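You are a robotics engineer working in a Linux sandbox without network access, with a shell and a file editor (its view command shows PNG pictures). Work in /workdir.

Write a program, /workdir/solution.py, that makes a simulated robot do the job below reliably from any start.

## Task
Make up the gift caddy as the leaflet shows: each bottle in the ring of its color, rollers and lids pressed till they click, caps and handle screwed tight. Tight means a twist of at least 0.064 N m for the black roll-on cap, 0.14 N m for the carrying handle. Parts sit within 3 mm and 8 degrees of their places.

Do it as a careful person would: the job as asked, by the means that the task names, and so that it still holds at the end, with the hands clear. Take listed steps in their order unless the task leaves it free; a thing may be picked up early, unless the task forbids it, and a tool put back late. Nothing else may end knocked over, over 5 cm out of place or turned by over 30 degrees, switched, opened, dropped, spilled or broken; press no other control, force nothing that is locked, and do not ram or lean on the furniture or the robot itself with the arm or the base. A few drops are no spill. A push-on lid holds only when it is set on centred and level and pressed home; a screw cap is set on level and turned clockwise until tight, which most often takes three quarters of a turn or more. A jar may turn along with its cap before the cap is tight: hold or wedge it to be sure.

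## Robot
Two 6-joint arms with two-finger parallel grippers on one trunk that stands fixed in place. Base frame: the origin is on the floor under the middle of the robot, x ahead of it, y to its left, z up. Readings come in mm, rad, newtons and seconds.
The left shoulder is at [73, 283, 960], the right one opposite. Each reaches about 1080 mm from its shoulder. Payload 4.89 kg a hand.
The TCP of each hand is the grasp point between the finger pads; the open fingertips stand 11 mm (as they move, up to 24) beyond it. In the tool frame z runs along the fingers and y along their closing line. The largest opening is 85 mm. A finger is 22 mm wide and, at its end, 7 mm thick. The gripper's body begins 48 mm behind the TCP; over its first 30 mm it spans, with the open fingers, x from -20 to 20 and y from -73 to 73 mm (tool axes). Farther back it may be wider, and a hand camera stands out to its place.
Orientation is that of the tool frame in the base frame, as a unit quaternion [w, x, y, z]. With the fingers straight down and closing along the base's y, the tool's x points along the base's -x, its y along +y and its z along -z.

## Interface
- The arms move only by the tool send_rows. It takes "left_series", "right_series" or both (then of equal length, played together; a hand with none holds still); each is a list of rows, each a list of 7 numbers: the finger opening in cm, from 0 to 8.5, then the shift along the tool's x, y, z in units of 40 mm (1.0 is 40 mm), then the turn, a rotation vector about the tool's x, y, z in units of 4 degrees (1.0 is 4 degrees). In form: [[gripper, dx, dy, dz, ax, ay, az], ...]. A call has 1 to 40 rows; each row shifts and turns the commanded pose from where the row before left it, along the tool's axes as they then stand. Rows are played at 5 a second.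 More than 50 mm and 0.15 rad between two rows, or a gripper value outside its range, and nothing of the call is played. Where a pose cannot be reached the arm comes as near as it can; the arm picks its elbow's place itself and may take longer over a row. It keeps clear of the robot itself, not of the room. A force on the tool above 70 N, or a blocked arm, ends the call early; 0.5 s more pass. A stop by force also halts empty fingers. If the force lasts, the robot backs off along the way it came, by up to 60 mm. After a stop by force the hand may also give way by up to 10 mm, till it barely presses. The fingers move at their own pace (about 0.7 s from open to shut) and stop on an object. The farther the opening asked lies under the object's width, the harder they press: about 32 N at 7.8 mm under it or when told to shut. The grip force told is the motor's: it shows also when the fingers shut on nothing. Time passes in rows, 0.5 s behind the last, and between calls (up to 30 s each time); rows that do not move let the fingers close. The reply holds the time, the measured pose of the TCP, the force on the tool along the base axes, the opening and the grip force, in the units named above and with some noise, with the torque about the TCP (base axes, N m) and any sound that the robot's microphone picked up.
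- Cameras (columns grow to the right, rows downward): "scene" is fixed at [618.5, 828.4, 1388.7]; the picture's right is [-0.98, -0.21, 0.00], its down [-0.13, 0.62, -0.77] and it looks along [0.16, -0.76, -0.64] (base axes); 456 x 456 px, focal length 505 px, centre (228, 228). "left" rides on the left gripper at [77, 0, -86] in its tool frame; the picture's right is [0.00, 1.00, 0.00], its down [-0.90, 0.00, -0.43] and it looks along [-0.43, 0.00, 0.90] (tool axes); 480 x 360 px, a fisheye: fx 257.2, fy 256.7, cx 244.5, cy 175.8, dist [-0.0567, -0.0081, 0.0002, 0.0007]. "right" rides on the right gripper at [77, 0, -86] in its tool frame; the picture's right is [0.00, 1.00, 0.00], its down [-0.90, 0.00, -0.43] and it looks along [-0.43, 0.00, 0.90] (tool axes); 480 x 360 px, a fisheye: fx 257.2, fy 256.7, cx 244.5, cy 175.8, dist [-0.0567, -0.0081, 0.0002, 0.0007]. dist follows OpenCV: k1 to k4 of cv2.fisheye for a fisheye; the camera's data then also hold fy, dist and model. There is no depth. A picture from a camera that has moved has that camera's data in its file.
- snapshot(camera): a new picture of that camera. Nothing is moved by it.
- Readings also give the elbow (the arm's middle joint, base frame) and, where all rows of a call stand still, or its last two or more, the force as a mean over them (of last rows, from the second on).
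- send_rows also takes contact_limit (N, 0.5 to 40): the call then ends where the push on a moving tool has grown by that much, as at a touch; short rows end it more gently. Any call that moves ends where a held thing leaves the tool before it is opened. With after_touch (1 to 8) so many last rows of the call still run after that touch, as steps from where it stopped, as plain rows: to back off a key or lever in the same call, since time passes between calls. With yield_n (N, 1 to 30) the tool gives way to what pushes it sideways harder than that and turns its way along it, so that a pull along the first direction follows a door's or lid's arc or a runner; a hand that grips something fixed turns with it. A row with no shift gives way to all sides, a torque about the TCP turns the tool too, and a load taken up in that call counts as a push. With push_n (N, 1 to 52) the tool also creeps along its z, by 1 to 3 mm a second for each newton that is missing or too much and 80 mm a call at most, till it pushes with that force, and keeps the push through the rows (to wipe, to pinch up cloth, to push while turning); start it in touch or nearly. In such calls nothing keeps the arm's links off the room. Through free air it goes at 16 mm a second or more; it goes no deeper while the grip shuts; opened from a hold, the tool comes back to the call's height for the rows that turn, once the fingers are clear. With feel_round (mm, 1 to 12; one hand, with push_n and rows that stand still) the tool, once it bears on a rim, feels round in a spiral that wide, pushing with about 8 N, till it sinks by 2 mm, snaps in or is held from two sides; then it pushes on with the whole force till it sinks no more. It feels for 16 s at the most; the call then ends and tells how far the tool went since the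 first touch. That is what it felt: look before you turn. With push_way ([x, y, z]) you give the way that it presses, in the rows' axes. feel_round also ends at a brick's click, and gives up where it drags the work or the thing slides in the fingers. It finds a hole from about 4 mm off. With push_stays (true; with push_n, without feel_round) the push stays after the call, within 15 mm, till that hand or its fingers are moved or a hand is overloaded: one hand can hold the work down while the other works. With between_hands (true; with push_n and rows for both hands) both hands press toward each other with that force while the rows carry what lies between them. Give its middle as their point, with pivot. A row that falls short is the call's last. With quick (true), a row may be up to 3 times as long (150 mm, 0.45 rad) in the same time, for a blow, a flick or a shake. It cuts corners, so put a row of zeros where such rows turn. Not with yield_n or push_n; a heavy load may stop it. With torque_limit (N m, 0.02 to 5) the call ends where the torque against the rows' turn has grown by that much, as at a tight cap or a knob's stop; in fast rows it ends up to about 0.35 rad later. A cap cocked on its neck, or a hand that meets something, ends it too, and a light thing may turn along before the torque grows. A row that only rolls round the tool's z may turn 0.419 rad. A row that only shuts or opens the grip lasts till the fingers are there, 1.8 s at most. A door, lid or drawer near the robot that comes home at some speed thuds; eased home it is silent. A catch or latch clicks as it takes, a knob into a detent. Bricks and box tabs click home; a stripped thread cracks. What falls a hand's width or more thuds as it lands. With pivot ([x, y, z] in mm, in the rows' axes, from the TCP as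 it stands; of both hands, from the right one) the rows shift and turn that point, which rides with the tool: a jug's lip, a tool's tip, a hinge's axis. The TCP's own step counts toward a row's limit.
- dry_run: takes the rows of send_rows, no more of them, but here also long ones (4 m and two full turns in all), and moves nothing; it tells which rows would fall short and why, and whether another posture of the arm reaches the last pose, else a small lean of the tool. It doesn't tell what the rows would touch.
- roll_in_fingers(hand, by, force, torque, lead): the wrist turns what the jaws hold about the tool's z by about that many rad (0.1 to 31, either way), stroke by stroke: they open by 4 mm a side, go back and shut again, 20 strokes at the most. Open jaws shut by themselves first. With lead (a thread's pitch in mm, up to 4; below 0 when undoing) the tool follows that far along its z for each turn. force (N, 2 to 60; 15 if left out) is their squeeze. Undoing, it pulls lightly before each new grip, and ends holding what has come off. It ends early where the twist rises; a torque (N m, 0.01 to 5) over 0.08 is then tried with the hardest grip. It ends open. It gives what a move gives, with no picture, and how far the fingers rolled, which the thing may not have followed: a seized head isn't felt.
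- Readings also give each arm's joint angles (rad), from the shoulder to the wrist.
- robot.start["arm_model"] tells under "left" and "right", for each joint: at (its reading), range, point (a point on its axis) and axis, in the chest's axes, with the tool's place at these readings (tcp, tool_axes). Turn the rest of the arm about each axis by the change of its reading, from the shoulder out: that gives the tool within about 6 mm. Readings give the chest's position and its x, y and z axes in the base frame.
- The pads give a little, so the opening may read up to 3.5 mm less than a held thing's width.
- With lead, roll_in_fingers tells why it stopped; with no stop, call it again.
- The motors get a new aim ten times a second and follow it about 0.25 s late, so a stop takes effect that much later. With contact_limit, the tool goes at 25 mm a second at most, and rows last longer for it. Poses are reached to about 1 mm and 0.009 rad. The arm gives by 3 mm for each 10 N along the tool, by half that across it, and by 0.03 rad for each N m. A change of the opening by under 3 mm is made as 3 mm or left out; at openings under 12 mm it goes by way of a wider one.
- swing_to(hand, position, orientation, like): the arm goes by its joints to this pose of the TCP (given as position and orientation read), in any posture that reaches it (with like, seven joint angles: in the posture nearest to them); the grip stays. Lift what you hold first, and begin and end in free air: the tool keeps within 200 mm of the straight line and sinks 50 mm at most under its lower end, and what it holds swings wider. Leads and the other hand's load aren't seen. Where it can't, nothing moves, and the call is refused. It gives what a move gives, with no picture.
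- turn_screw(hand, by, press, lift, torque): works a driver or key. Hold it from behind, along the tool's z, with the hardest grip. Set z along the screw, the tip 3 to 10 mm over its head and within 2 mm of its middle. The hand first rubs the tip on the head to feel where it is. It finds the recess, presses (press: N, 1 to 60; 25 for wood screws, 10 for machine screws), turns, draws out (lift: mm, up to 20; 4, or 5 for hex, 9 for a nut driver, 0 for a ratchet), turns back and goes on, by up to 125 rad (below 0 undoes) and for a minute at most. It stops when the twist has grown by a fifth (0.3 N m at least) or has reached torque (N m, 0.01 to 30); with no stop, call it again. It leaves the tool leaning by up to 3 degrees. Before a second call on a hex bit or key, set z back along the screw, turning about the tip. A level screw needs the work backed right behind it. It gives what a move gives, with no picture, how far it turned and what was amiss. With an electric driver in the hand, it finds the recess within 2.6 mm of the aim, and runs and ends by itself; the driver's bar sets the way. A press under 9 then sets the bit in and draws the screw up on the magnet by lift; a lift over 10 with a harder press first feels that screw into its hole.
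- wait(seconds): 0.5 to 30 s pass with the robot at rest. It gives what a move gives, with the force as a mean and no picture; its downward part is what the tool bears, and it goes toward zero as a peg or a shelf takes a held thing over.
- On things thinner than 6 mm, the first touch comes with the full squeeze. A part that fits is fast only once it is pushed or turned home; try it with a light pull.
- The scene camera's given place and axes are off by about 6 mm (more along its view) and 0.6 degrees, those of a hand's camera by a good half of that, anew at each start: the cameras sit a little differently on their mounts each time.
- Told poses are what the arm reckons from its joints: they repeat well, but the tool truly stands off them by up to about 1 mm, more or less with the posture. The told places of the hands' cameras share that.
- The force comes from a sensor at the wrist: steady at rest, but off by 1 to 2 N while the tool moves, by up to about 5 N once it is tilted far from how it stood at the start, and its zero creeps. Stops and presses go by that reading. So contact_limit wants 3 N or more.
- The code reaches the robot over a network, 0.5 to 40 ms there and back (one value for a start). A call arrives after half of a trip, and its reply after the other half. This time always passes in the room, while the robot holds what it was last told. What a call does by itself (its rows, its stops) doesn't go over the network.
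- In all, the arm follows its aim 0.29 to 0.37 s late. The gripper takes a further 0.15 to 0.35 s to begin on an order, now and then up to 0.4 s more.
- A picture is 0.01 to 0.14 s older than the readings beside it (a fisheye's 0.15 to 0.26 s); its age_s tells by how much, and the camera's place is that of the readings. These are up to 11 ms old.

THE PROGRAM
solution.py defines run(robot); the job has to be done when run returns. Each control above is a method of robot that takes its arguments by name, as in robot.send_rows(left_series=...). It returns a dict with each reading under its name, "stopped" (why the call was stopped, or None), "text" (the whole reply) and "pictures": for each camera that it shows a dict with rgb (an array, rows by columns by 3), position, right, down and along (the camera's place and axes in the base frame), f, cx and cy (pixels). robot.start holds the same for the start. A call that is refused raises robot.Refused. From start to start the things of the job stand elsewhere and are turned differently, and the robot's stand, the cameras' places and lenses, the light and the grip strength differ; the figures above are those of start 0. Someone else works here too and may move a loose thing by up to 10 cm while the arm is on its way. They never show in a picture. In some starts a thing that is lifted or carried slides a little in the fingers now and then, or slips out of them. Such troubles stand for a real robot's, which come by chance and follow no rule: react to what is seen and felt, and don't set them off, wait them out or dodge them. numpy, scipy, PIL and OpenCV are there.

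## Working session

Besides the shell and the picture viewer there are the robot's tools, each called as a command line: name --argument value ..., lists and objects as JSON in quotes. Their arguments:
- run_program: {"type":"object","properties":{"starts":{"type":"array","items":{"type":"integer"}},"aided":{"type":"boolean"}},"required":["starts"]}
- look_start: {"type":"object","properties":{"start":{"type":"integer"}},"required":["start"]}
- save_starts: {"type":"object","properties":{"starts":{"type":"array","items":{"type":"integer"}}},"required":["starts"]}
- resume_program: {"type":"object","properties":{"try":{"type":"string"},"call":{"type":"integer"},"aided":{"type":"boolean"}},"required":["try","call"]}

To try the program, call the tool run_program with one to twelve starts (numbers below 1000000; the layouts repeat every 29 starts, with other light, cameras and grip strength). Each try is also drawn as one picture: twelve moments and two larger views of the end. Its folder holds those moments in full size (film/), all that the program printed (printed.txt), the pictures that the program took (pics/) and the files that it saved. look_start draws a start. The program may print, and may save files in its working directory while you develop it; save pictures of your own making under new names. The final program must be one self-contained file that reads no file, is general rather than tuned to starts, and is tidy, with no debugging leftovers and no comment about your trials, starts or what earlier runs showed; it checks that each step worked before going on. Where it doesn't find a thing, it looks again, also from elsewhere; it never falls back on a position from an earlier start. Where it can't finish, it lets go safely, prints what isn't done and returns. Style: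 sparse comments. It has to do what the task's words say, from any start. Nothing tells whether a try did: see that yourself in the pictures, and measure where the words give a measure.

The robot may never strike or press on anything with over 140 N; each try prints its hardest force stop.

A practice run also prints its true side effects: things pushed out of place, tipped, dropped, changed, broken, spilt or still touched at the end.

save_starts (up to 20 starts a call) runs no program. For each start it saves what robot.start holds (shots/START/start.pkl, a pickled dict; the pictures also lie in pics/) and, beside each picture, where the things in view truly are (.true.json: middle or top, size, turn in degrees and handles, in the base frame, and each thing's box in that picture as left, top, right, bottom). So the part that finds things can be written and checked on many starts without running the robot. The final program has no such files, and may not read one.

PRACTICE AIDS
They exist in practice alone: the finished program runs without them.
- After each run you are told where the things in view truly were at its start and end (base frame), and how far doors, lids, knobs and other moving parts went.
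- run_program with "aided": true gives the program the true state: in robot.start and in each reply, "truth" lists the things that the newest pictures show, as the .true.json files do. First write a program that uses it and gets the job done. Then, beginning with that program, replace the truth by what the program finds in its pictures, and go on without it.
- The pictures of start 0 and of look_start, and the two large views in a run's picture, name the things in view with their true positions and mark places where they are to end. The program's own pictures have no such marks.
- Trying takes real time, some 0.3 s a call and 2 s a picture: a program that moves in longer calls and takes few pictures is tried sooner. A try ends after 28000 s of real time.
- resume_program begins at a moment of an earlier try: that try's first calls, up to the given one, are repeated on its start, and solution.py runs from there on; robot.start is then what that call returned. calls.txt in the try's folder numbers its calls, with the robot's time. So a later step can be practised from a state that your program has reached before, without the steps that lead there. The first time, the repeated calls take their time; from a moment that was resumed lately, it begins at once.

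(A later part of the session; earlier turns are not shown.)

```bash
cd /workdir; ls; ls dev; wc -l src/*; cat dev/mk31.log | tail -20; ps aux | grep python | head
```

```text
__pycache__
build.py
cal006.pkl
cal1.py
cam.py
collect1.py
dev
ds
pics
prof.py
runs
shots
show.py
solution.py
src
start0
v
xl.py
badr.py
boot.py
bundle.py
cal0.pkl
cal0.py
cap4.py
captest.py
closest.py
data.py
drop.out
drop.py
e0.log
e1.log
e1.py
edit.py
ev.py
evalnet.py
evc.pkl
evc.py
evg.py
evh.py
evpick.py
evr.py
f0.log
f1.log
fake.out
fake.py
fit2.py
fitall.py
fits
fits_a
fits_b
fix1.py
fix2.py
fix3.py
harness.py
label.py
lib.py
m2.log
m3.log
m4.log
meanview.py
mk0.py
mk1.py
mk2.py
mk31.log
mkr.py
moved.py
net0.pkl
net1.pkl
net2.pkl
net3.pkl
net3w.pkl
net4.pkl
net5.pkl
net5a.pkl
padfit.py
pk.py
plantest.py
probes.py
r1.pkl
r2.pkl
r3.pkl
refine.py
replay.py
resid.py
resume.py
review.py
rollerkeys.pkl
rollers.py
showds.py
sl.py
slips.py
src_030
src_031
summ.py
t1.log
t2.log
t3.log
t4.log
t5.log
tips.py
topview.py
tpd.py
tr.py
tr3.log
train.py
trainr.py
widen.py
      0 src/__pycache__
    180 src/a_geom.py
    106 src/b_things.py
    361 src/c_vision.py
    323 src/d_plan.py
    138 src/e_robot.py
    199 src/f_scene.py
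    654 src/g_job.py
   1961 total
/workdir/dev/mk2.py:96: RuntimeWarning: overflow encountered in cast
  v.depth=C.z.astype(np.float16); C.c[:]=0
031_start113 190 pictures; shift rms [0.25 0.24 0.35] off 0 held b0.55 b0.53 b0.59 b0.53 r0.33 r0.22 r0.09 r0.45 c0.62 c0.66 c0.66 c0.60 p0.45 p0.62 p0.58 l0.58 l0.59 l0.59 d0.64 h0.46
63s
031_start114 190 pictures; shift rms [0.24 0.23 0.43] off 1 held b0.48 b0.50 b0.54 b0.56 r0.38 r0.32 r0.36 r0.30 c0.67 c0.69 c0.55 c0.56 p0.54 p0.51 l0.50 l0.65 d0.53 h0.58
60s
agent    10239  0.0  0.0   4320  2632 ?        S    04:16   0:00 grep pythonwc: src/__pycache__: Is a directory
```

```bash
cd /workdir; cat src/g_job.py
```

```text
# ---------------------------------------------------------------- moving and looking

SLIM = 20.0
AROUND = np.arange(12) * np.pi / 6


class Cell:
    """The two hands over the table."""

    def __init__(self, robot):
        self.link = Link(robot)
        self.hands = [Hand(self.link, name) for name in HANDS]
        right = self.hands[1].body()
        self.scene = Scene((right[:, 1] - right[:, 3]).min() - TRAVEL_ROOM - 5)

    def other(self, hand):
        return self.hands[hand is self.hands[0]]

    def travel(self, hand, p, R, opening=None, then=(), shove=True):
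        """Takes a hand to a pose. The other makes room for the way there, and for the poses that follow."""
        other = self.other(hand)
        for last in (False, True) if shove and not other.busy else (True,):
            if last or gap(hand.body((p, R), *then), other.body()) > TRAVEL_ROOM - 5:
                legs = route(hand.arm, (hand.p, hand.R), (p, R), hand.shape(opening), self.scene.solids(), other.body(),
                             LOADED_CRUISE if hand.load else CRUISE)
                if legs is not None:
                    hand.opening = hand.opening if opening is None else opening
                    return hand.follow(legs)
            if not last:
                self.park_all(other, hand)
        raise Trouble(f"the {hand.name} hand has no free way")

    def park(self, hand):
        self.travel(hand, np.array([480, SIDE[hand.name] * 330, 1060.0]), downward(), shove=False)

    def park_all(self, hand, blocker):
        """Parks a hand, and before it the other if that is in the way."""
        try:
            self.park(hand)
        except Trouble:
            self.park(blocker)
            self.park(hand)

    def vantage(self, hand, target, wanted, distances, earlier=(), others=None, floor=CRUISE - 15):
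        """A free pose for looking at a target from about one of the wanted directions, but not as before."""
        p, R, eye, q = lookouts(hand.arm, target, [*distances, 1.25 * max(distances), 1.6 * max(distances)])
        sight, now = unit(eye - target), hand.arm.joints(hand.p, hand.R)[0]
        cost = 4 * (1 - (sight @ wanted.T).max(1)) + norm(eye - target) / 70 + 0.2 * abs(q - now).max(1)
        for view in earlier:
            cost += 8 * np.maximum(sight @ unit(view.eye - target) - 0.7, 0)
        solids, best = self.scene.solids(), None
        for batch in np.array_split(np.argsort(cost), len(cost) // 30 + 1):
            if not len(batch) or best and best[0] < cost[batch[0]]:
                break
            balls = carry(hand_balls(SLIM), p[batch], R[batch])
            clear = np.minimum(room(balls, solids, others), room(hand.arm.balls(q[batch]), solids, others))
            line = target + sight[batch, None] * np.arange(32, min(distances) - 10, 8)[:, None]
            hidden = room(np.concatenate([line, np.zeros_like(line[..., :1])], -1), solids, others) < 3
            free = (clear > TRAVEL_ROOM) & ((balls[..., 2] - balls[..., 3]).min(1) > floor)
            costs = np.where(free, cost[batch] + 2 * hidden, np.inf)
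            if costs.min() < (best[0] if best else np.inf):
                best = costs.min(), batch[costs.argmin()]
        if not best:
            raise Trouble(f"the {hand.name} hand has no place to look from")
        return p[best[1]], R[best[1]]

    def look_at(self, hand, target, wanted, distances, earlier=(), others=None, floor=CRUISE - 15):
        other = self.other(hand)
        if others is None and (other.busy or other.load):
            others = other.body()
        self.travel(hand, *self.vantage(hand, target, wanted, distances, earlier, others, floor), SLIM, shove=others is None)
        return hand.look()

    def sweep(self, turned=0.0):
        """Looks over the whole table, each hand over its own half."""
        for hand in self.hands:
            side = SIDE[hand.name]
            for x, y, bearing in ((700, 420, -150), (830, 440, -100), (950, 350, 180), (930, 150, 150),
                                  (820, 240, 100), (700, 180, 160)):
                try:
                    yield self.look_at(hand, np.array([x, side * y, TABLE + 15]),
                                       sights(62, side * rad(bearing) + turned), (230, 270, 320))
                except Trouble:
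                    continue

    def circle(self, hand, count, distances=(220, 260, 310), elevation=58):
        """Views of the caddy from several sides."""
        views = []
        for _ in range(count):
            with suppress(Trouble):
                views.append(self.look_at(hand, self.scene.caddy.at([0, 0, 35]), sights(elevation, *AROUND), distances, views))
        if not views:
            raise Trouble("the caddy cannot be looked at")
        return views

    def survey(self, turned=0.0):
        """Finds everything on the table, and how the cameras truly sit."""
        scene, pictures = self.scene, self.link.robot.start["pictures"]
        views = list(self.sweep(turned))
        scene.find_caddy(views)
        close = [view for hand in self.hands[::-1] for view in self.circle(hand, 3)]
        scene.find_caddy(close)
        priors = {scene.caddy: ON_TABLE, **{hand.mount: MOUNT for hand in self.hands}}
        pairs = [(scene.caddy, view) for view in close + facing(scene.caddy.p, views)]
        for hand in self.hands:
            view = View(pictures[hand.name], hand.mount)
            for pad in hand.first_pads:
                priors[pad] = FIXED
                pairs.append((pad, view))
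        adjust(priors, pairs, (12, 9, 7, 5, 3, 2, 2))
        if agreement(scene.caddy, close) < 0.6:
            raise Trouble("the cameras do not agree on the caddy")
        scene.survey(views + close)

    def search(self, found, *turns):
        """Sweeps the table from one side after another till something is found, and returns that."""
        views, looks = [], itertools.chain(*map(self.sweep, turns))
        while not found() and (more := list(itertools.islice(looks, 6))):
            views += more
            self.scene.track_caddy(facing(self.scene.caddy.p, views) or views)
            self.scene.refresh(views)
        return found()

    def regain_caddy(self):
        hand = min(self.hands, key=lambda hand: bool(hand.load))
        views = self.circle(hand, 3, (280, 330, 380))
        self.scene.find_caddy(views)
        self.scene.refresh(views)

    def withdraw(self, hand):
        """Gets a hand out from among the things, up or back, whichever has more room."""
        hand.sync()
        if hand.load and not hand.holds():
            hand.load = None
        if hand.p[2] > CRUISE + 90:
            return
        solids, balls = self.scene.solids(), hand.shape()
        ends = [hand.p + way * HOVER * far for far in (1, 0.5) for way in (UP, -hand.R[:, 2], unit(UP - hand.R[:, 2]))]
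        ends = [end for end in ends if hand.arm.joints(end, hand.R)[1] > -0.03]
        if ends:
            hand.move(max(ends, key=lambda end: room(carry(balls, end, hand.R), solids, self.other(hand).body())),
                      step=5, rest=1, contact_limit=25)
            hand.sync()


# ---------------------------------------------------------------- the job

# The pitch, how far the hand bears down and aside, the twist (N m) taken as tight, and the least and most turn till then.
Thread = namedtuple("Thread", "pitch bearing wedge tight least most")
THREADS = {"cap": Thread(3.0, 1.2, 0, 0.15, 7.5, 20), "handle": Thread(1.25, 2.5, 0, 0.21, 22, 50)}
WEDGED_CAP = Thread(3.0, 6.5, 5.5, 0.09, 12, 24)
PRESSED = ("roller", "lid")
# Where to feel for a seat, along the pads and across them. Across them a load's place is better known.
PROBES = sorted(((0.9 * (i + j % 2 / 2), 0.8 * j) for i in range(-5, 6) for j in range(-2, 3)),
                key=lambda offset: np.hypot(offset[0], 1.6 * offset[1]))
FIRM = 0.2, 0.002
STEPS = 14


def title(site):
    return " ".join(filter(None, (site.colour, site.kind)))


def held_slack(R, shift, tilt):
    """How firmly the pose of a part is known that can slide and swing between the pads."""
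    axes = block_diag(R, R)
    return axes @ np.diag(np.array([shift, 0.05, shift, 0.002, tilt, 0.002]) ** -2.0) @ axes.T


class Job(Cell):
    def __init__(self, robot):
        super().__init__(robot)
        self.done, self.clicked, self.turned, self.steps, self.unfound = set(), set(), {}, Counter(), 0

    def suits(self, part, site):
        return part.kind == site.kind and (part.kind != "bottle" or part.colour == site.colour)

    def seat_station(self, hand, site, solids, choice=None):
        seat = SEATS[site.kind]
        return Station(hand.arm, self.scene.seat(site, seat.release), solids, choice, rise=seat.mouth - seat.release + 25)

    def direct(self, part, site, solids, limit):
        """The best hand and plan for taking a part straight to its site."""
        best = None
        for hand in self.hands:
            here = Station(hand.arm, part, solids)
            if here.least.min() < limit and (plan := best_plan(here, self.seat_station(hand, site, solids), limit=limit)):
                best, limit = (plan, hand, part), plan.cost
        return best

    def layovers(self, hand, part, site):
        """Poses in which to put a part down, with the cost of taking it on to its site from there."""
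        solids, found = self.scene.solids(part), []
        for spot in self.scene.spots(part, SIDE[hand.name]):
            for pose in resting_poses(part, spot):
                if room(skin(pose) + [0, 0, 5, 0], solids) > 2.5:
                    onward = site and self.direct(pose, site, solids, 7)
                    found.append(((onward[0].cost if onward else 9) + 0.7 * (pose.axis[2] < 0.5), pose))
        return sorted(found, key=lambda option: option[0])

    def indirect(self, part, site):
        """The best hand and plan for taking a part to a place from which it can go on."""
        solids, best, limit = self.scene.solids(part), None, 24.0
        for hand in sorted(self.hands, key=lambda hand: -SIDE[hand.name] * part.p[1]):
            here = Station(hand.arm, part, solids)
            if best or not (alone := best_plan(here)):
                continue
            for onward, pose in self.layovers(hand, part, site):
                if onward + alone.cost + 0.5 < limit and (
                        plan := best_plan(here, Station(hand.arm, pose, solids), limit=limit - onward)):
                    best, limit = (plan, hand, part), plan.cost + onward
        return best

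    def choose(self, parts, site):
        """The plan, hand and part with which to go on. A part in the way is moved first."""
        best, limit = None, 5.6
        for part in parts if site else ():
            if option := self.direct(part, site, self.scene.solids(part), limit):
                best, limit = option, option[0].cost
        for part in parts:
            best = best or self.indirect(part, site)
        for part in parts if site else ():
            for other in sorted(self.scene.loose, key=lambda other: norm(other.middle - part.middle))[1:4]:
                solids = self.scene.solids(part, other)
                if not best and any(best_plan(Station(hand.arm, part, solids)) for hand in self.hands):
                    best = self.indirect(other, None)
        if not best:
            raise Trouble(f"no grasp reaches the {parts[0].kind}")
        return best

    def find(self, site):
        """The loose parts that suit a site. Whatever has gone missing is looked for first, as it may be in the way."""
        scene = self.scene
        self.search(lambda: scene.missing() <= self.unfound, np.pi / 2, 0)
        self.unfound = scene.missing()
        parts = self.search(lambda: [part for part in scene.loose if self.suits(part, site)], np.pi, -np.pi / 2, 0.7)
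        if not parts:
            self.steps[site] += STEPS // 3
            raise Trouble(f"no {title(site)} was found")
        return parts

    def fetch(self, site):
        """Looks closely at a part for the site and picks it up."""
        scene = self.scene
        _, hand, part = self.choose(self.find(site), site)
        onward, bearing, views = site if self.suits(part, site) else None, azimuth(part.axis), []
        for _ in range(2):
            wanted = sights(50, *bearing + (AROUND if abs(part.axis[2]) > 0.9 else
                                            np.array([0.6, -0.6, np.pi + 0.6, np.pi - 0.6])))
            views.append(self.look_at(hand, part.middle, wanted, (165, 190, 230), views))
        scene.boards = [fit(board, views, slack((1, 1, 1e-3), 1e-5, 0.01), (6, 4, 3))
                        if norm(board.p - part.p) < 220 else board for board in scene.boards]
        for _ in range(3):
            kind, middle = part.kind, part.middle
            part = scene.examine(part, views)
            scene.refresh(views, middle)
            if not part:
                raise Trouble(f"the {kind} is not where it was")
            if onward and not self.suits(part, site):
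                raise Trouble("the bottle has another colour")
            (_, grasp, (stance, *_)), hand, part = self.choose([part], onward)
            self.travel(hand, stance.p - stance.R[:, 2] * STANDOFF, stance.R, stance.opening,
                        [(stance.p, stance.R), (stance.p + UP * HOVER, stance.R)])
            views.append(hand.look())
            seen = rested(fit(part.moved(part.p, part.R), views), views)
            good, count = support(seen, views[-1])
            if good < 0.3 * count - 3 and presence(seen, views[-1:]) < 0.4:
                del scene.loose[part]
                raise Trouble(f"the {kind} is not where it was")
            swing = np.cross(part.axis, seen.axis)
            if norm(seen.middle - part.middle) + norm(swing) * 12 < 3.5:
                del scene.loose[part]
                scene.loose[seen] = 1.0
                p = seen.middle + turn(swing) @ (stance.p - part.middle)
                return self.pick(hand, seen, p, turn(swing) @ stance.R, grasp.width)
        raise Trouble(f"the pose of the {part.kind} stays unclear")

    def pick(self, hand, part, p, R, width):
        """Takes a part. Unless that works, the pose stays on the arm's list of snags, which plans avoid."""
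        opening = hand.opening
        hand.arm.snags.append((p, R))
        hand.settle(p - R[:, 2] * 32, R)
        if hand.move(p, R, step=4, rest=1, contact_limit=5):
            if norm(hand.p - p) > 3:
                raise Trouble(f"the fingers met something on the way to the {part.kind}")
            hand.move(hand.p + UP * 0.8)
        hand.grip(width - SQUEEZE)
        if not hand.holds():
            hand.grip(opening)
            raise Trouble(f"the fingers missed the {part.kind}")
        hand.take(part)
        hand.misses, hand.arm.snags = 0, []
        del self.scene.loose[part]
        if abs(hand.load.axis[1]) < 0.3:
            hand.load = hand.load.moved(hand.load.p * [1, 0, 1], upright(unit(hand.load.axis * [1, 0, 1])))
< truncated lines 296-360 >
...R, *FIRM), scene.caddy: slack((2, 2, 0.1), 1e-4, 0.02), views[1].mount: slack(0.4, 0.001)}
        if host.kind:
            below = scene.seat(host)
            priors[below] = slack((0.3, 0.3, 0.05), 1e-3)
        adjust(priors, [(thing, view) for thing in priors if thing.kind != "mount" for view in views], (5, 4, 3, 2, 2))
        if agreement(part, views) > 0.5:
            hand.take(part)
        if host.kind and agreement(below, views) > 0.5:
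            offset = scene.caddy.local(below.p)[:2] - site.at
            scene.seated[host][:2] = site.at + offset / max(1, norm(offset) / 0.7)
        return scene.seat(host if host.kind else site).p * [1, 1, 0]

    def probe(self, hand, p, R, seat):
        """Lowers the load from 2 mm over its seat. If it meets a rim, it comes back up."""
        hand.move(p, R, rest=2)
        free, floor = hand.push(), p - UP * (seat.mouth + 2)
        if not hand.move(p - UP * 4.5, R, step=1.5, rest=3, contact_limit=22) and hand.push() < free + 2.5:
            hand.move(floor + UP * seat.release, R, step=2, rest=2, contact_limit=7)
            if hand.measured()[0][2] < floor[2] + seat.inside:
                return True
        hand.move(p, R, step=5)
        return False

    def insert(self, hand, site, stance):
        """Sets the load into its seat while the other hand watches, and lets go."""
        scene, seat, watcher = self.scene, SEATS[site.kind], self.other(hand)

        def over(height):
            return self.aim(hand, target + UP * (scene.caddy.p[2] + height), UP, stance.R)

        target = scene.seat(site).p * [1, 1, 0]
        way = [over(seat.mouth + 25), over(seat.release), (stance.p - stance.R[:, 2] * STANDOFF, stance.R)]
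        bearing = azimuth(stance.p + stance.R @ CAMERA_AT - target)
        look = (scene.seat(site, seat.mouth).p, sights(30, *bearing + rad([70, -70, 115, -115])), (160, 190, 230))
        self.travel(hand, *way[0], then=way[1:])
        self.look_at(watcher, *look, others=hand.body(*way), floor=TABLE + 45)
        for height in (seat.mouth + 5, seat.mouth + 2):
            target = self.gauge(hand, site, [hand.look(), watcher.look()])
            p, R = over(height)
            if norm(p - hand.p) > 45 or hand.arm.joints(p, R)[1] < 0:
                raise Trouble(f"the {site.kind} has shifted in the fingers")
            if norm((p - hand.p)[:2]) > 3:
                hand.settle(p + UP * (hand.p - p)[2], R)
            hand.settle(p, R)
        hand.misses += 1
        clicks, sides = self.link.clicks, heading(azimuth(R[:, 1]) + rad([90, 0]))
        if not any(self.probe(hand, p + aside @ sides, R, seat) for aside in PROBES[:17 * hand.misses]):
            raise Trouble(f"the {site.kind} does not find its seat")
        scene.seated[site] = np.r_[scene.caddy.local(target)[:2], min(seat.release - 0.5, seat.home + 6)]
        self.turned[site] = 0.0
        self.let_go(hand, stance.opening)
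        if self.link.clicks > clicks:
            self.clicked.add(site)
        self.confirm(site, [hand.look(), watcher.look()], seat.release - 1)

    def confirm(self, site, views, height, play=3.5):
        """Makes sure that a part sits on its site with its foot at about some height, and returns the height seen."""
        scene, views = self.scene, list(views)
        for last in (False, True):
            if not scene.track_caddy(views) and last:
                raise CaddyMoved
            due = scene.seat(site, height)
            seen = fit(scene.seat(site, height), views, slack((1, 1, 2), 0.03), (8, 6, 4, 3, 2))
            off = seen.middle - due.middle
            if merit(seen, views) > (0.3 if last else 0.6) and max(norm(off[:2]), off[2], 20 * norm(seen.axis[:2])) < play:
                return height + off[2]
            for hand in self.hands * (not last):
                with suppress(Trouble):
                    views.append(self.look_at(hand, due.middle, sights(40, *AROUND), (170, 200, 240), views))
        del scene.seated[site]
        self.done.discard(site)
        self.clicked.discard(site)
        scene.refresh(views, due.middle, 200)
        raise Trouble(f"the {title(site)} does not sit in its place")

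    def bring(self, site):
        hand = next((hand for hand in self.hands if hand.load), None) or self.fetch(site)
        if not self.suits(hand.load, site):
            return self.put_down(hand, None)
        stance = self.seat_station(hand, site, self.scene.solids(), [grasp_of(hand.load, hand.width)]).stance(0)
        if stance and hand.misses < 2:
            self.insert(hand, site, stance)
        else:
            self.put_down(hand, site)

    def press(self, site):
        """Presses a part home with the shut fingertips, step by step, till it clicks."""
        part, solids = self.scene.seat(site, SEATS[site.kind].home), self.scene.solids(site)
        plans = [(plan.cost + 0.002 * norm(hand.p - part.p), plan.stances[0], hand) for hand in self.hands
                 if (plan := best_plan(Station(hand.arm, part, solids, presses(site.kind))))]
        if not plans:
            raise Trouble(f"no hand can press the {site.kind}")
        _, (_, p, R, _), hand = min(plans, key=lambda option: option[0])
        self.travel(hand, p + UP * 30, R, 0, [(p, R)])
        hand.settle(p + UP * 16, R)
        free, clicks, force = hand.push(), self.link.clicks, 0
        if hand.move(p + UP * 4.5, R, step=2.5, rest=3, contact_limit=5) or hand.push() > free + 3:
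            self.withdraw(hand)
            self.confirm(site, [hand.look()], SEATS[site.kind].home)
            raise Trouble(f"the {site.kind} stands too high")
        while force < (20 if site in self.clicked else 48):
            hand.move(hand.p - UP * (3 if force < 35 else 1.5), rest=3)
            force = hand.push() - free
            if self.link.clicks > clicks:
                self.clicked.add(site)
            if hand.measured()[0][2] < p[2] - 4:
                break
        low = hand.measured()[0][2] - p[2]
        hand.move(p + UP * 30, R, step=10, rest=2)
        hand.sync()
        if abs(low) > 3 or site not in self.clicked:
            self.confirm(site, [hand.look()], SEATS[site.kind].home)
            raise Trouble(f"the {site.kind} has not clicked")
        self.scene.seated[site][2] = SEATS[site.kind].home
        self.done.add(site)

    def screw_plan(self, site):
        """The hand and strokes for screwing, and for a cap the stance in which the other hand holds the bottle."""
        scene, best, limit = self.scene, None, np.inf
        bottle = site._replace(kind="bottle")
        for hand in self.hands:
            holder = self.other(hand)
            stances = holds(holder.arm, scene.seat(bottle), scene.solids(bottle)) if site.kind == "cap" else []
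            bodies = itertools.chain([None], (holder.body((hold.p, hold.R), opening=hold.opening) for hold in stances))
            plans = strokes(hand.arm, scene.seat(site), scene.solids(site), bodies)
            for count, (hold, plan) in enumerate(zip([None, *stances], plans)):
                if (cost := plan.cost + (hold.cost if hold else 12 * (site.kind == "cap"))) < limit:
                    best, limit = (hand, plan, hold), cost
                if limit < 2 + count / 15 or not (hold or plan.grasp):
                    break
        if not best:
            raise Trouble(f"no hand can turn the {site.kind}")
        return best

    def approach(self, hand, p, R, opening, way):
        """Brings the open fingers round something in the caddy, allowing for what their own camera sees."""
        local = self.scene.caddy.local(p)
        self.travel(hand, p - way, R, opening, [(p, R)])
        if not self.scene.track_caddy([hand.look()]):
            raise CaddyMoved
        p = self.scene.caddy.at(local)
        hand.settle(p - way * 0.8, R)
        if hand.move(p, R, step=4, rest=2, contact_limit=5):
            raise Trouble("the fingers met something in the caddy")

    def stroke(self, hand, site, plan, thread, stop):
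        """Grips, turns till the stroke ends or the torque has risen by the stop, and lets go.

        Returns the turn, the twist that went with letting go, and the sensor's drift that stayed.
        """
        foot, angle, zero = self.scene.seat(site).p, plan.first, hand.wrench()
        inward = unit((self.scene.caddy.p - foot) * [1, 1, 0])
        hand.grip(plan.grasp.width - SQUEEZE)
        if not hand.holds():
            raise Trouble(f"the fingers missed the {site.kind}")
        while angle > plan.last + 0.01:
            early = self.turned[site] + plan.first - angle < thread.least
            angles = np.maximum(angle - np.arange(1, 7 if early else 2) * np.pi / 24, plan.last)
            sinks = thread.bearing + (plan.first - angles) * thread.pitch / (2 * np.pi)
            hand.play([spun(plan.grasp, foot + thread.wedge * inward - UP * sink, at) for at, sink in zip(angles, sinks)])
            angle = angles[-1]
            if hand.twist(foot, zero) > stop:
                break
        hand.play([(hand.p, hand.R)])
        loaded = hand.wrench()
        hand.grip(plan.grasp.width + STROKE_PLAY)
        return plan.first - angle, -hand.twist(foot, loaded), hand.twist(foot, zero)

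    def tighten(self, hand, site, plan, thread):
        """Strokes on till the part is tight, and tells whether it got so."""
        seated, drift = self.scene.seated[site], 0
        while self.turned[site] < thread.most:
            swept, twist, drift = self.stroke(hand, site, plan, thread, thread.tight + 0.04 + max(drift, 0))
            self.turned[site] += swept
            if twist > thread.tight and (self.turned[site] > thread.least or not thread.wedge):
                return True
            seated[2] = max(seated[2] - swept * thread.pitch / (2 * np.pi), SEATS[site.kind].home)
            way = [spun(plan.grasp, self.scene.seat(site).p, angle)
                   for angle in np.linspace(plan.first - swept, plan.first, 2 + int(swept / 0.3))]
            hand.play(way, quick=True)
            hand.sync()
            hand.settle(*way[-1])
        self.turned[site] = thread.most / 2
        return False

    def screw(self, site):
        """Screws a part down till it is tight. A bottle is held by the other hand, or else wedged in its ring."""
        scene = self.scene
        hand, plan, hold = self.screw_plan(site)
        holder, opening = self.other(hand), plan.grasp.width + STROKE_PLAY
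        way = [spun(plan.grasp, scene.seat(site).p, angle) for angle in np.linspace(plan.first, plan.last, 12)]
        try:
            if hold:
                self.approach(holder, hold.p, hold.R, hold.opening, hold.R[:, 2] * STANDOFF)
                holder.busy = True
                holder.grip(hold.opening - STROKE_PLAY - SQUEEZE)
                if not holder.holds():
                    raise Trouble("the fingers missed the bottle")
            elif gap(hand.body(*way), holder.body()) < TRAVEL_ROOM:
                self.park_all(holder, hand)
            self.approach(hand, *spun(plan.grasp, scene.seat(site).p, plan.first), opening, -UP * HOVER)
            tight = self.tighten(hand, site, plan, WEDGED_CAP if site.kind == "cap" and not hold else THREADS[site.kind])
        finally:
            for each, width in ((hand, opening), (holder, hold and hold.opening)):
                if width and each.holds():
                    each.grip(width)
            holder.busy = False
        hand.move(hand.p + UP * HOVER, step=10, rest=2)
        hand.sync()
        if hold:
            self.let_go(holder, hold.opening)
        else:
            self.look_at(holder, scene.seat(site).middle, sights(30, *AROUND), (190, 230), others=hand.body())
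        views = [hand.look(), holder.look()]
        height = self.confirm(site, views, SEATS[site.kind].home + 2, 5)
        if not tight or height > SEATS[site.kind].home + 1.8:
            raise Trouble(f"the {site.kind} is not screwed home")
        scene.seated[site][2] = SEATS[site.kind].home
        self.done.add(site)

    def advance(self, site):
        if site not in self.scene.seated:
            self.bring(site)
        elif site.kind in PRESSED:
            self.press(site)
        elif site.kind in THREADS:
            self.screw(site)
        else:
            self.done.add(site)

    def recover(self, trouble):
        print(f"{trouble}; trying again")
        for hand in self.hands:
            with suppress(Trouble):
                self.withdraw(hand)
        if isinstance(trouble, CaddyMoved):
            with suppress(Trouble):
                self.regain_caddy()

    def next_site(self, kind):
        """Of the open sites of a kind, one that is begun, or else the one that has been tried least."""
        sites = [site for i, site in enumerate(SITES) if site.kind == kind and site not in self.done
                 and self.steps[site] < STEPS and all(other in self.done for other in SITES[:i] if other.at == site.at)]
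        begun = [site for site in sites if site in self.scene.seated
                 or any(hand.load and self.suits(hand.load, site) for hand in self.hands)]
        return min(begun or sites, key=lambda site: self.steps[site] // 3, default=None)

    def attempt(self, step, *arguments):
        try:
            step(*arguments)
            return True
        except (Trouble, np.linalg.LinAlgError) as trouble:
            self.recover(trouble)
            return False

    def audit(self):
        """Looks at the finished parts once more. What no longer sits in its place is open again."""
        views = [view for hand in self.hands for view in self.circle(hand, 2, (230, 270, 310), 40)]
        if not self.scene.track_caddy(views):
            raise CaddyMoved
        for site in SITES:
            if site in self.done and site.kind in ("cap", "lid", "dipper", "handle"):
                self.attempt(self.confirm, site, views, SEATS[site.kind].home, 8)

    def assemble(self):
        for kind in PARTS:
            while site := self.next_site(kind):
                self.steps[site] += 1
                self.attempt(self.advance, site)

    def work(self):
        if any(self.attempt(self.survey, turned) for turned in (0, 0.7, 1.4)):
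            self.assemble()
            any(self.attempt(self.audit) for _ in range(2))
            self.assemble()

    def finish(self):
        """Puts down what is still held, takes the hands clear and tells what is not done."""
        for hand in self.hands:
            with suppress(Trouble):
                if hand.load:
                    self.put_down(hand, None)
        for hand in self.hands:
            with suppress(Trouble):
                self.park_all(hand, self.other(hand))
        missing = [title(site) for site in SITES if site not in self.done]
        print("Not done: " + ", ".join(missing) if missing else "The caddy is made up.")


def run(robot):
    job = Job(robot)
    try:
        job.work()
    finally:
        job.finish()
```

```bash
cd /workdir; cat src/e_robot.py src/f_scene.py
```

```text
# ---------------------------------------------------------------- the hands

ROW_SHIFT, LOADED_ROW_SHIFT, ROW_TURN, SQUEEZE = 45.0, 28.0, 0.14, 8.0


class Link:
    """The robot, with its latest readings and a count of the clicks that it has heard."""

    def __init__(self, robot):
        self.robot, self.readings, self.clicks = robot, dict(robot.start), 0

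    def call(self, control, **arguments):
        try:
            reply = getattr(self.robot, control)(**arguments)
        except self.robot.Refused as refusal:
            raise Trouble(f"a call was refused: {refusal}") from None
        self.readings.update(reply)
        self.clicks += any(sound in str(reply.get("heard")) for sound in ("snap", "click"))
        return reply


class Hand:
    """An arm with its gripper and camera. p and R are the pose last asked for; the load is in the tool's frame."""

    def __init__(self, link, name):
        self.link, self.name = link, name
        self.arm = Arm(link.robot.start, name)
        self.mount = Thing("mount", np.zeros(3), np.eye(3))
        self.opening, self.load, self.misses, self.busy = min(self.width, 85.0), None, 0, False
        self.sync()
        self.first_pads = pads(self.p, self.R, self.width)

    def reading(self, name):
        return np.array(self.link.readings[f"{self.name}_{name}"], float)

    @property
    def width(self):
        return float(np.clip(self.reading("gripper_width"), 0, 86))

    def measured(self):
        return self.reading("position"), Rotation.from_quat(self.reading("orientation")[[1, 2, 3, 0]]).as_matrix()

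    def sync(self):
        self.p, self.R = self.measured()

    def holds(self):
        return self.reading("grasp_force") > 8 and self.width > self.opening + 3

    def carried(self):
        p, R = self.measured()
        return self.load.moved(p + R @ self.load.p, R @ self.load.R)

    def take(self, part):
        p, R = self.measured()
        self.load = part.moved((part.p - p) @ R, R.T @ part.R)

    def shape(self, opening=None):
        """Balls in the tool frame that cover the hand and its load, now and at another opening."""
        openings = {round(min(width, 85)) for width in (self.width, self.width if opening is None else opening)}
        return np.vstack([*map(hand_balls, openings), *([skin(self.load)] if self.load else [])])

    def body(self, *poses, opening=None):
        """Balls that cover the arm, as it stands or at the given poses."""
        return np.vstack([balls for p, R in poses or [(self.p, self.R)]
                          for balls in (carry(self.shape(opening), p, R), self.arm.balls(self.arm.joints(p, R)[0]))])

    def play(self, poses, rest=0, **limits):
        """Goes through the poses, one a row, and rests for some rows. Tells whether a limit ended it."""
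        poses = poses + [poses[-1]] * rest
        for first in range(0, len(poses), 40):
            rows = []
            for p, R in poses[first:first + 40]:
                shift, twist = (p - self.p) @ self.R / 40, np.degrees(turn_of(self.R.T @ R)) / 4
                rows.append([round(float(value), 6) for value in (self.opening / 10, *shift, *twist)])
                self.p, self.R = p, R
            try:
                stopped = self.link.call("send_rows", **{self.name + "_series": rows}, **limits)["stopped"]
            except Trouble:
                self.sync()
                raise
            if stopped:
                self.sync()
            if self.load and not self.holds():
                raise Trouble(f"the {self.load.kind} slipped out of the fingers")
            if stopped and not limits:
                raise Trouble(stopped)
            if stopped:
                return True
        return False

    def move(self, p, R=None, step=ROW_SHIFT / 2, rest=0, **limits):
        twist = turn_of(self.R.T @ (self.R if R is None else R))
        count = int(max(norm(p - self.p) / step, norm(twist) / ROW_TURN)) + 1
        return self.play([(self.p + (p - self.p) * f, self.R @ turn(twist * f))
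                          for f in np.arange(1, count + 1) / count], rest, **limits)

    def settle(self, p, R=None):
        """Goes to a pose in free air and takes out what is left of the miss."""
        R = self.R if R is None else R
        for _ in range(2):
            self.move(p, R, rest=2)
            self.sync()
            if norm(self.p - p) < 0.25 and norm(turn_of(self.R.T @ R)) < 0.004:
                break

    def follow(self, legs):
        poses = [(self.p, self.R)]
        for leg in legs:
            p, R = self.arm.pose(leg)
            effort = np.maximum(norm(np.diff(p, axis=0)) / (LOADED_ROW_SHIFT if self.load else ROW_SHIFT),
                                norm(turn_of(np.swapaxes(R[:-1], 1, 2) @ R[1:])) / ROW_TURN)
            run = np.r_[0, np.cumsum(effort + 1e-9)]
            # The last row of each leg is a short one, so that the arm does not cut the corner.
            ease = min(0.3, run[-1] / 2)
            marks = np.r_[np.linspace(0, run[-1] - ease, 2 + int(run[-1] - ease))[1:], run[-1]]
            share = np.interp(marks, run, np.linspace(0, 1, len(run)))
            poses += zip(*self.arm.pose(leg[0] + (leg[-1] - leg[0]) * share[:, None]))
        self.play(poses[1:] or poses, rest=2)
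        self.sync()

    def grip(self, opening):
        self.opening = float(np.clip(opening, 0, 85))
        self.play([(self.p, self.R)], rest=2)

    def push(self):
        """The upward force on the tool. It is exact after rows of rest."""
        return self.reading("mean force")[2]

    def wrench(self):
        return np.array([self.reading("force"), self.reading("torque")])

    def twist(self, point, zero):
        """The torque about the vertical through a point, beyond an earlier wrench."""
        force, torque = self.wrench() - zero
        return (torque + np.cross(self.measured()[0] - point, force) / 1000)[2]

    def look(self):
        return View(self.link.call("snapshot", camera=self.name)["pictures"][self.name], self.mount)
# ---------------------------------------------------------------- what is known of the table

Site = namedtuple("Site", "kind at colour")
# Heights of a part's foot over the table: where it meets its seat, is surely in it, is let go, and ends.
Seat = namedtuple("Seat", "mouth inside release home host")
HOLE = Seat(24.8, 18, 9.8, 9, None)
SEATS = {
    "bottle": HOLE, "roller": Seat(83, 81.5, 78.5, 75.3, "bottle"), "cap": Seat(97, 79.6, 76.6, 71.5, "bottle"),
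    "pot": HOLE, "lid": Seat(44, 40.5, 37.5, 35.2, "pot"), "dipper": HOLE, "handle": Seat(24.8, 21.2, 18.2, 11.5, None),
}
SITES = ([Site(kind, at, colour) for kind in PARTS[:3] for at, colour in zip(RINGS, COLOURS)]
         + [Site(kind, at, None) for kind in ("pot", "lid") for at in WELLS]
         + [Site("dipper", DIPPER_HOLE, None), Site("handle", INSERT, None)])
COUNT = {kind: sum(site.kind == kind for site in SITES) for kind in PARTS}

CELL = 10
GRID = np.stack(np.meshgrid(np.arange(450.0, 1250, CELL), np.arange(-850.0, 850, CELL), TABLE, indexing="ij"), -1)[:, :, 0]
REACH = (600, 1050), (-600, 600)
TRUNK = box((-500, -200, 0), (230, 200, 1100))


def top_view(views, *channels):
    """For each cell of the table's plane, the share of the views that show one of the channels there."""
    total = weight = 0
    for view in views:
        cover, *shares = view.read(GRID, "cover", *channels)
        near = (cover < 0.5) / norm(GRID - view.eye) ** 4
        total, weight = total + near * sum(shares), weight + near
    return total / (weight + 1e-13)


def witnessed(part, views):
    return sum(good > 0.5 * count > 3 for good, count in (support(part, view) for view in views))


def rested(part, views):
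    """The part, set level if it plainly stands or lies flat on the table or on a board."""
    if LENGTH[part.kind] > 50 and part.axis[2] < -0.7:
        part = fit(flipped(part), views)
    tilt, doubt = np.arcsin(np.clip(part.axis[2], -1, 1)), rad({"roller": 15, "pot": 4, "lid": 4}.get(part.kind, 7))
    if abs(tilt) > np.pi / 2 - doubt:
        axis, height = UP * np.sign(tilt), LENGTH[part.kind] / 2
    elif abs(tilt) < doubt and part.kind not in ("dipper", "handle"):
        axis, height = unit(part.axis * [1, 1, 0]), RADIUS[part.kind]
    else:
        return part
    for level in (TABLE, TABLE + BOARD_SIZE[2]):
        if abs(part.middle[2] - height - level) < 3:
            middle = np.r_[part.middle[:2], level + height]
            part = part.moved(middle - axis * LENGTH[part.kind] / 2, upright(axis))
            return fit(part, views, slack((5, 5, 1e-3), 1e-4, 1), (3, 2, 2))
    return part


class Scene:
    def __init__(self, wall):
        self.caddy, self.boards, self.leaflet, self.bare = None, [], None, None
        self.loose, self.seated = {}, {}
        # Till the table has been seen, the hands stay high, near, and no farther right than they began.
        self.bounds = np.hstack([TRUNK, box((560, -1500, 0), (1500, 1500, TABLE + 155)),
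                                 box((950, -1500, 0), (1500, 1500, 1100)), box((-500, -1500, 0), (1500, wall, 2500))])

    def seat(self, site, height=None):
        """The part as it sits on a site, or as it would with its foot at some height."""
        local = self.seated.get(site, np.r_[site.at, SEATS[site.kind].home])
        hidden = {"roller": SEATS["roller"].mouth, "cap": 0, "lid": 0}.get(site.kind, CADDY_SIZE[2])
        foot = self.caddy.at(local if height is None else [*local[:2], height])
        return Thing(site.kind, foot, np.eye(3), site.colour, self.caddy.p[2] + hidden)

    def solids(self, *without):
        things = [self.caddy, self.leaflet, *self.boards, *self.loose]
        things += [self.seat(site) for site in self.seated if site not in without]
        return np.hstack([self.bounds] + [solids_of(thing) for thing in things if thing and thing not in without])

    def missing(self):
        """How many parts are known neither on the table nor in the caddy."""
        return (Counter(COUNT) - Counter(thing.kind for thing in [*self.loose, *self.seated])).total()

    def find_caddy(self, views):
        caddy = find_flat("caddy", views, REACH)
        if agreement(caddy, facing(caddy.p, views) or views) < 0.12:
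            raise Trouble("the caddy was not seen")
        self.caddy = caddy

    def track_caddy(self, views):
        """Follows the caddy's small moves, and tells whether it is still about there."""
        caddy = fit(self.caddy.moved(self.caddy.p, self.caddy.R), views, slack((5, 5, 0.1), 1e-4, 0.05), (14, 9, 6, 4, 3, 2))
        if agreement(caddy, views) > 0.4:
            self.caddy = caddy
        return self.caddy is caddy

    def survey(self, views):
        """Finds the table, the wall along its right edge, the leaflet, the boards and the parts."""
        top = top_view(views, "table", "board")
        x, y = GRID[:, 0, 0], GRID[0, :, 1]
        front = x[(top[:, abs(y) < 500].mean(1) > 0.5).argmax()] - CELL
        beside = y[top[(x > front + CELL) & (x < front + 250)].mean(0) < 0.4]
        right, left = beside[beside < -400].max(initial=y[0]) + CELL, beside[beside > 400].min(initial=y[-1])
        table = (x[:, None] > front) & (y >= right) & (y < left)
        self.bare = table & ((top > 0.5) | (top_view(views, "caddy", "stand") > 0.3))
        self.bounds = np.hstack([TRUNK, box((front, -1500, 0), (1500, 1500, TABLE)),
                                 box((-500, -1500, 0), (1500, right + 5, 2500)),
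                                 box((-500, -1500, 0), (front + 30, right + 35, 2500))])
        self.leaflet = find_leaflet(table & (top_view(views, "leaflet") > 0.6), views)
        self.boards = find_boards(GRID[table & (top_view(views, "board") > 0.5)], views)
        self.refresh(views)

    def refresh(self, views, centre=None, radius=130):
        """Brings the loose parts up to date, everywhere or round a point."""
        def near(point):
            return centre is None or norm((point - centre)[:2]) < radius

        for part in list(self.loose):
            seen = facing(part.middle, views)
            if near(part.middle) and len(seen) > 1:
                again = fit(part.moved(part.p, part.R), seen, slack(1, 0.05), (5, 3, 2))
                good, count = np.sum([support(again, view) for view in seen], 0)
                if good < 0.35 * count - 3 and presence(again, seen) < 0.15:
                    del self.loose[part]
        for kind in PARTS:
            known = [part for part in [*self.loose, *map(self.seat, self.seated)] if part.kind == kind]
            for part in find_parts(kind, views, known, near):
                self.enter(part, facing(part.middle, views, 8))

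    def enter(self, part, views):
        """Enters a loose part, unless better ones leave no room for it."""
        part = rested(part, views)
        if part.kind == "bottle":
            part.colour = COLOURS[colour_votes(part.at(SHAPES["bottle"][1].inner), views).argmax()]
        self.loose[part] = merit(part, views)
        kept = {}
        for other in sorted(self.loose, key=self.loose.get, reverse=True):
            rivals = [thing for thing in [*kept, *map(self.seat, self.seated)] if clash(other, thing)]
            if not rivals and (self.loose[other] > 0.9 or sum(thing.kind == other.kind for thing in [*kept, *self.seated])
                               < COUNT[other.kind]):
                kept[other] = self.loose[other]
        self.loose = kept
        return part

    def examine(self, part, views):
        """The part's pose from close views, or None if it is gone."""
        self.loose.pop(part, None)
        tries = [fit(part.moved(part.p, part.R), views), fit(flipped(part), views),
                 part_near(part.kind, [part.middle], views)]
        best = max(tries, key=lambda thing: merit(thing, views) + 0.03 * (thing is tries[0]))
        if witnessed(best, views) < 2 or norm(best.middle - part.middle) > 25:
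            return None
        best = self.enter(best, views)
        return best if best in self.loose else None

    def spots(self, part, side):
        """A few free, level places for a part, well apart from each other and rather on one side."""
        solids, size, options = self.solids(part), LENGTH[part.kind] / 2 + 40, []
        cells = GRID.reshape(-1, 3)
        bare = self.bare.ravel() | (cdist(cells[:, :2], [part.middle[:2]])[:, 0] < LENGTH[part.kind] / 2)
        inland = cv2.distanceTransform(bare.reshape(self.bare.shape).astype(np.uint8), cv2.DIST_L2, 5).ravel() * CELL
        on_board = np.max([(BOARD_SIZE - abs(board.local(cells)))[:, :2].min(1) for board in self.boards] or [0 * inland], 0)
        for level, space in ((TABLE, inland - 5), (TABLE + BOARD_SIZE[2], np.minimum(inland, 1.6 * on_board))):
            places = np.column_stack([cells[:, :2], np.tile([level + 6, 0], (len(cells), 1))])[:, None]
            above = solids[solids["p"][:, 2] + solids["extent"][:, 2] > level + 3]
            space = np.minimum(space, room(places, above, most=size))
            options += [(space[i] - 0.06 * norm(cells[i, :2] - [740, side * 230]), np.r_[cells[i, :2], level])
                        for i in np.flatnonzero(space > size - 22)]
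        chosen = []
        for _, spot in sorted(options, key=lambda option: -option[0]):
            if len(chosen) < 4 and all(norm(spot - other) > 70 for other in chosen):
                chosen.append(spot)
        return chosen


def clash(thing, other):
    if thing.kind == other.kind:
        return overlap(thing, other)
    return any(room(np.r_[a.middle, 0][None], solids_of(b)) <= 0 for a, b in ((thing, other), (other, thing)))


def find_leaflet(mask, views):
    labels = cv2.connectedComponents(mask.astype(np.uint8))[1]
    cells = GRID[mask & (labels == np.bincount(labels[mask], minlength=1).argmax())]
    if len(cells) < 150:
        return None
    foot = cells[cells[:, 0] < np.percentile(cells[:, 0], 2) + 60]
    tries = [fit(Thing("leaflet", [foot[:, 0].min() + 10, foot[:, 1].mean() + aside, TABLE], np.eye(3)), views,
                 slack((50, 50, 0.01), 1e-4, 0.3), (30, 25, 20, 14, 10, 6, 4)) for aside in (-60, 0, 60)]
    return max(tries, key=lambda thing: agreement(thing, views))


def find_boards(cells, views):
    boards = []
    while len(boards) < len(STANDS) and len(cells) > 150:
        crowd = cdist(cells, cells) < BOARD_SIZE[0] * 1.3
        group = cells[crowd[crowd.sum(1).argmax()]]
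        centre, _, degrees = cv2.minAreaRect(group[:, :2].astype(np.float32))
        near = facing(np.r_[centre, TABLE], views, 10) or views
        tries = [fit(Thing(kind, [*centre, TABLE], turn(UP * rad(degrees + 90 * quarter))), near,
                     slack((50, 50, 0.01), 1e-4, 1), (14, 10, 6, 4, 3, 2)) for kind in STANDS for quarter in range(4)]
        boards.append(max(tries, key=lambda thing: merit(thing, near)))
        cells = cells[(abs(boards[-1].local(cells)) - BOARD_SIZE)[:, :2].max(1) > 25]
    return boards
```

```bash
cd /workdir; sed -n 292,364p src/g_job.py
```

```text
        hand.misses, hand.arm.snags = 0, []
        del self.scene.loose[part]
        if abs(hand.load.axis[1]) < 0.3:
            hand.load = hand.load.moved(hand.load.p * [1, 0, 1], upright(unit(hand.load.axis * [1, 0, 1])))
        if hand.move(hand.p + UP * HOVER, step=5, rest=2, contact_limit=15):
            raise Trouble(f"the {part.kind} is caught")
        hand.sync()
        return hand

    def read_load(self, hand, views):
        """The load as the hand took it, unless the views plainly show that it has slid or swung."""
        part, R = hand.carried(), hand.measured()[1]
        best, least = part, agreement(fit(hand.carried(), views, held_slack(R, *FIRM), (5, 3, 2)), views)
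        for tilt, gain in ((FIRM[1], 0.08), (0.3, 0.15)) if least < 0.85 else ():
            tries = [fit(part.moved(part.p - UP * slide, part.R), views, held_slack(R, 6, tilt), (14, 10, 7, 5, 3, 2))
                     for slide in (0, 10)]
            score, seen = max(((agreement(seen, views), seen) for seen in tries), key=lambda option: option[0])
            if score > max(least + gain, 0.5):
                best, least = seen, score
        return best

    def aim(self, hand, foot, axis, R):
        """The tool pose nearest to R that gives the load a foot and an axis."""
        R = Rotation.align_vectors(axis, R @ hand.load.axis)[0].as_matrix() @ R
        return foot - R @ hand.load.p, R

    def let_go(self, hand, opening):
        hand.load = None
        hand.grip(opening)
        hand.move(hand.p - hand.R[:, 2] * STANDOFF, step=10, rest=2)
        hand.sync()

    def makeshifts(self, hand, part):
        """Poses from which a part that cannot be laid flat topples by itself, the lowest first."""
        for cost, slope in enumerate((15, -15, 30, -30, 45, -45, 60, -60, 90, -90)):
            for spot in self.scene.spots(part, SIDE[hand.name]):
                yield from ((20 + cost, pose) for pose in slanted_poses(part, spot, slope))

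    def put_down(self, hand, site):
        """Leaves the load on a free spot, if possible so that it can be taken to the site from there."""
        part, solids, best = hand.carried(), self.scene.solids(), None
        choice = [grasp_of(hand.load, hand.width)]
        for onward, pose in itertools.chain(self.layovers(hand, part, site), self.makeshifts(hand, part)):
            if best and onward + 0.5 > best[0]:
                break
            pose = pose.moved(pose.p + UP, pose.R)
            stance = Station(hand.arm, pose, solids, choice).stance(0)
            if stance and (not best or onward + stance.cost < best[0]):
                best = onward + stance.cost, pose, stance
        if not best:
            raise Trouble(f"there is no place for the {part.kind}")
        _, pose, stance = best
        p, R = stance.p, stance.R
        self.travel(hand, p + UP * HOVER, R, then=[(p, R), (p - R[:, 2] * STANDOFF, R)])
        if not hand.move(p + UP * 3, R, step=3, rest=2, contact_limit=6):
            free = hand.push()
            while hand.push() < free + 1 and hand.p[2] > p[2] - 4:
                hand.move(hand.p - UP * 1.5, rest=3)
        self.scene.loose[pose.moved(pose.p - UP, pose.R)] = 1.0
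        self.let_go(hand, stance.opening)

    def gauge(self, hand, site, views):
        """Measures the load against its seat in the views of both hands. Returns the seat's x and y."""
        scene = self.scene
        if not scene.track_caddy(views):
            raise CaddyMoved
        part, host = self.read_load(hand, views), site._replace(kind=SEATS[site.kind].host)
        views[1].mount = views[1].mount.moved(views[1].mount.p, views[1].mount.R)
        priors = {part: held_slack(hand.R, *FIRM), scene.caddy: slack((2, 2, 0.1), 1e-4, 0.02), views[1].mount: slack(0.4, 0.001)}
        if host.kind:
            below = scene.seat(host)
            priors[below] = slack((0.3, 0.3, 0.05), 1e-3)
        adjust(priors, [(thing, view) for thing in priors if thing.kind != "mount" for view in views], (5, 4, 3, 2, 2))
```

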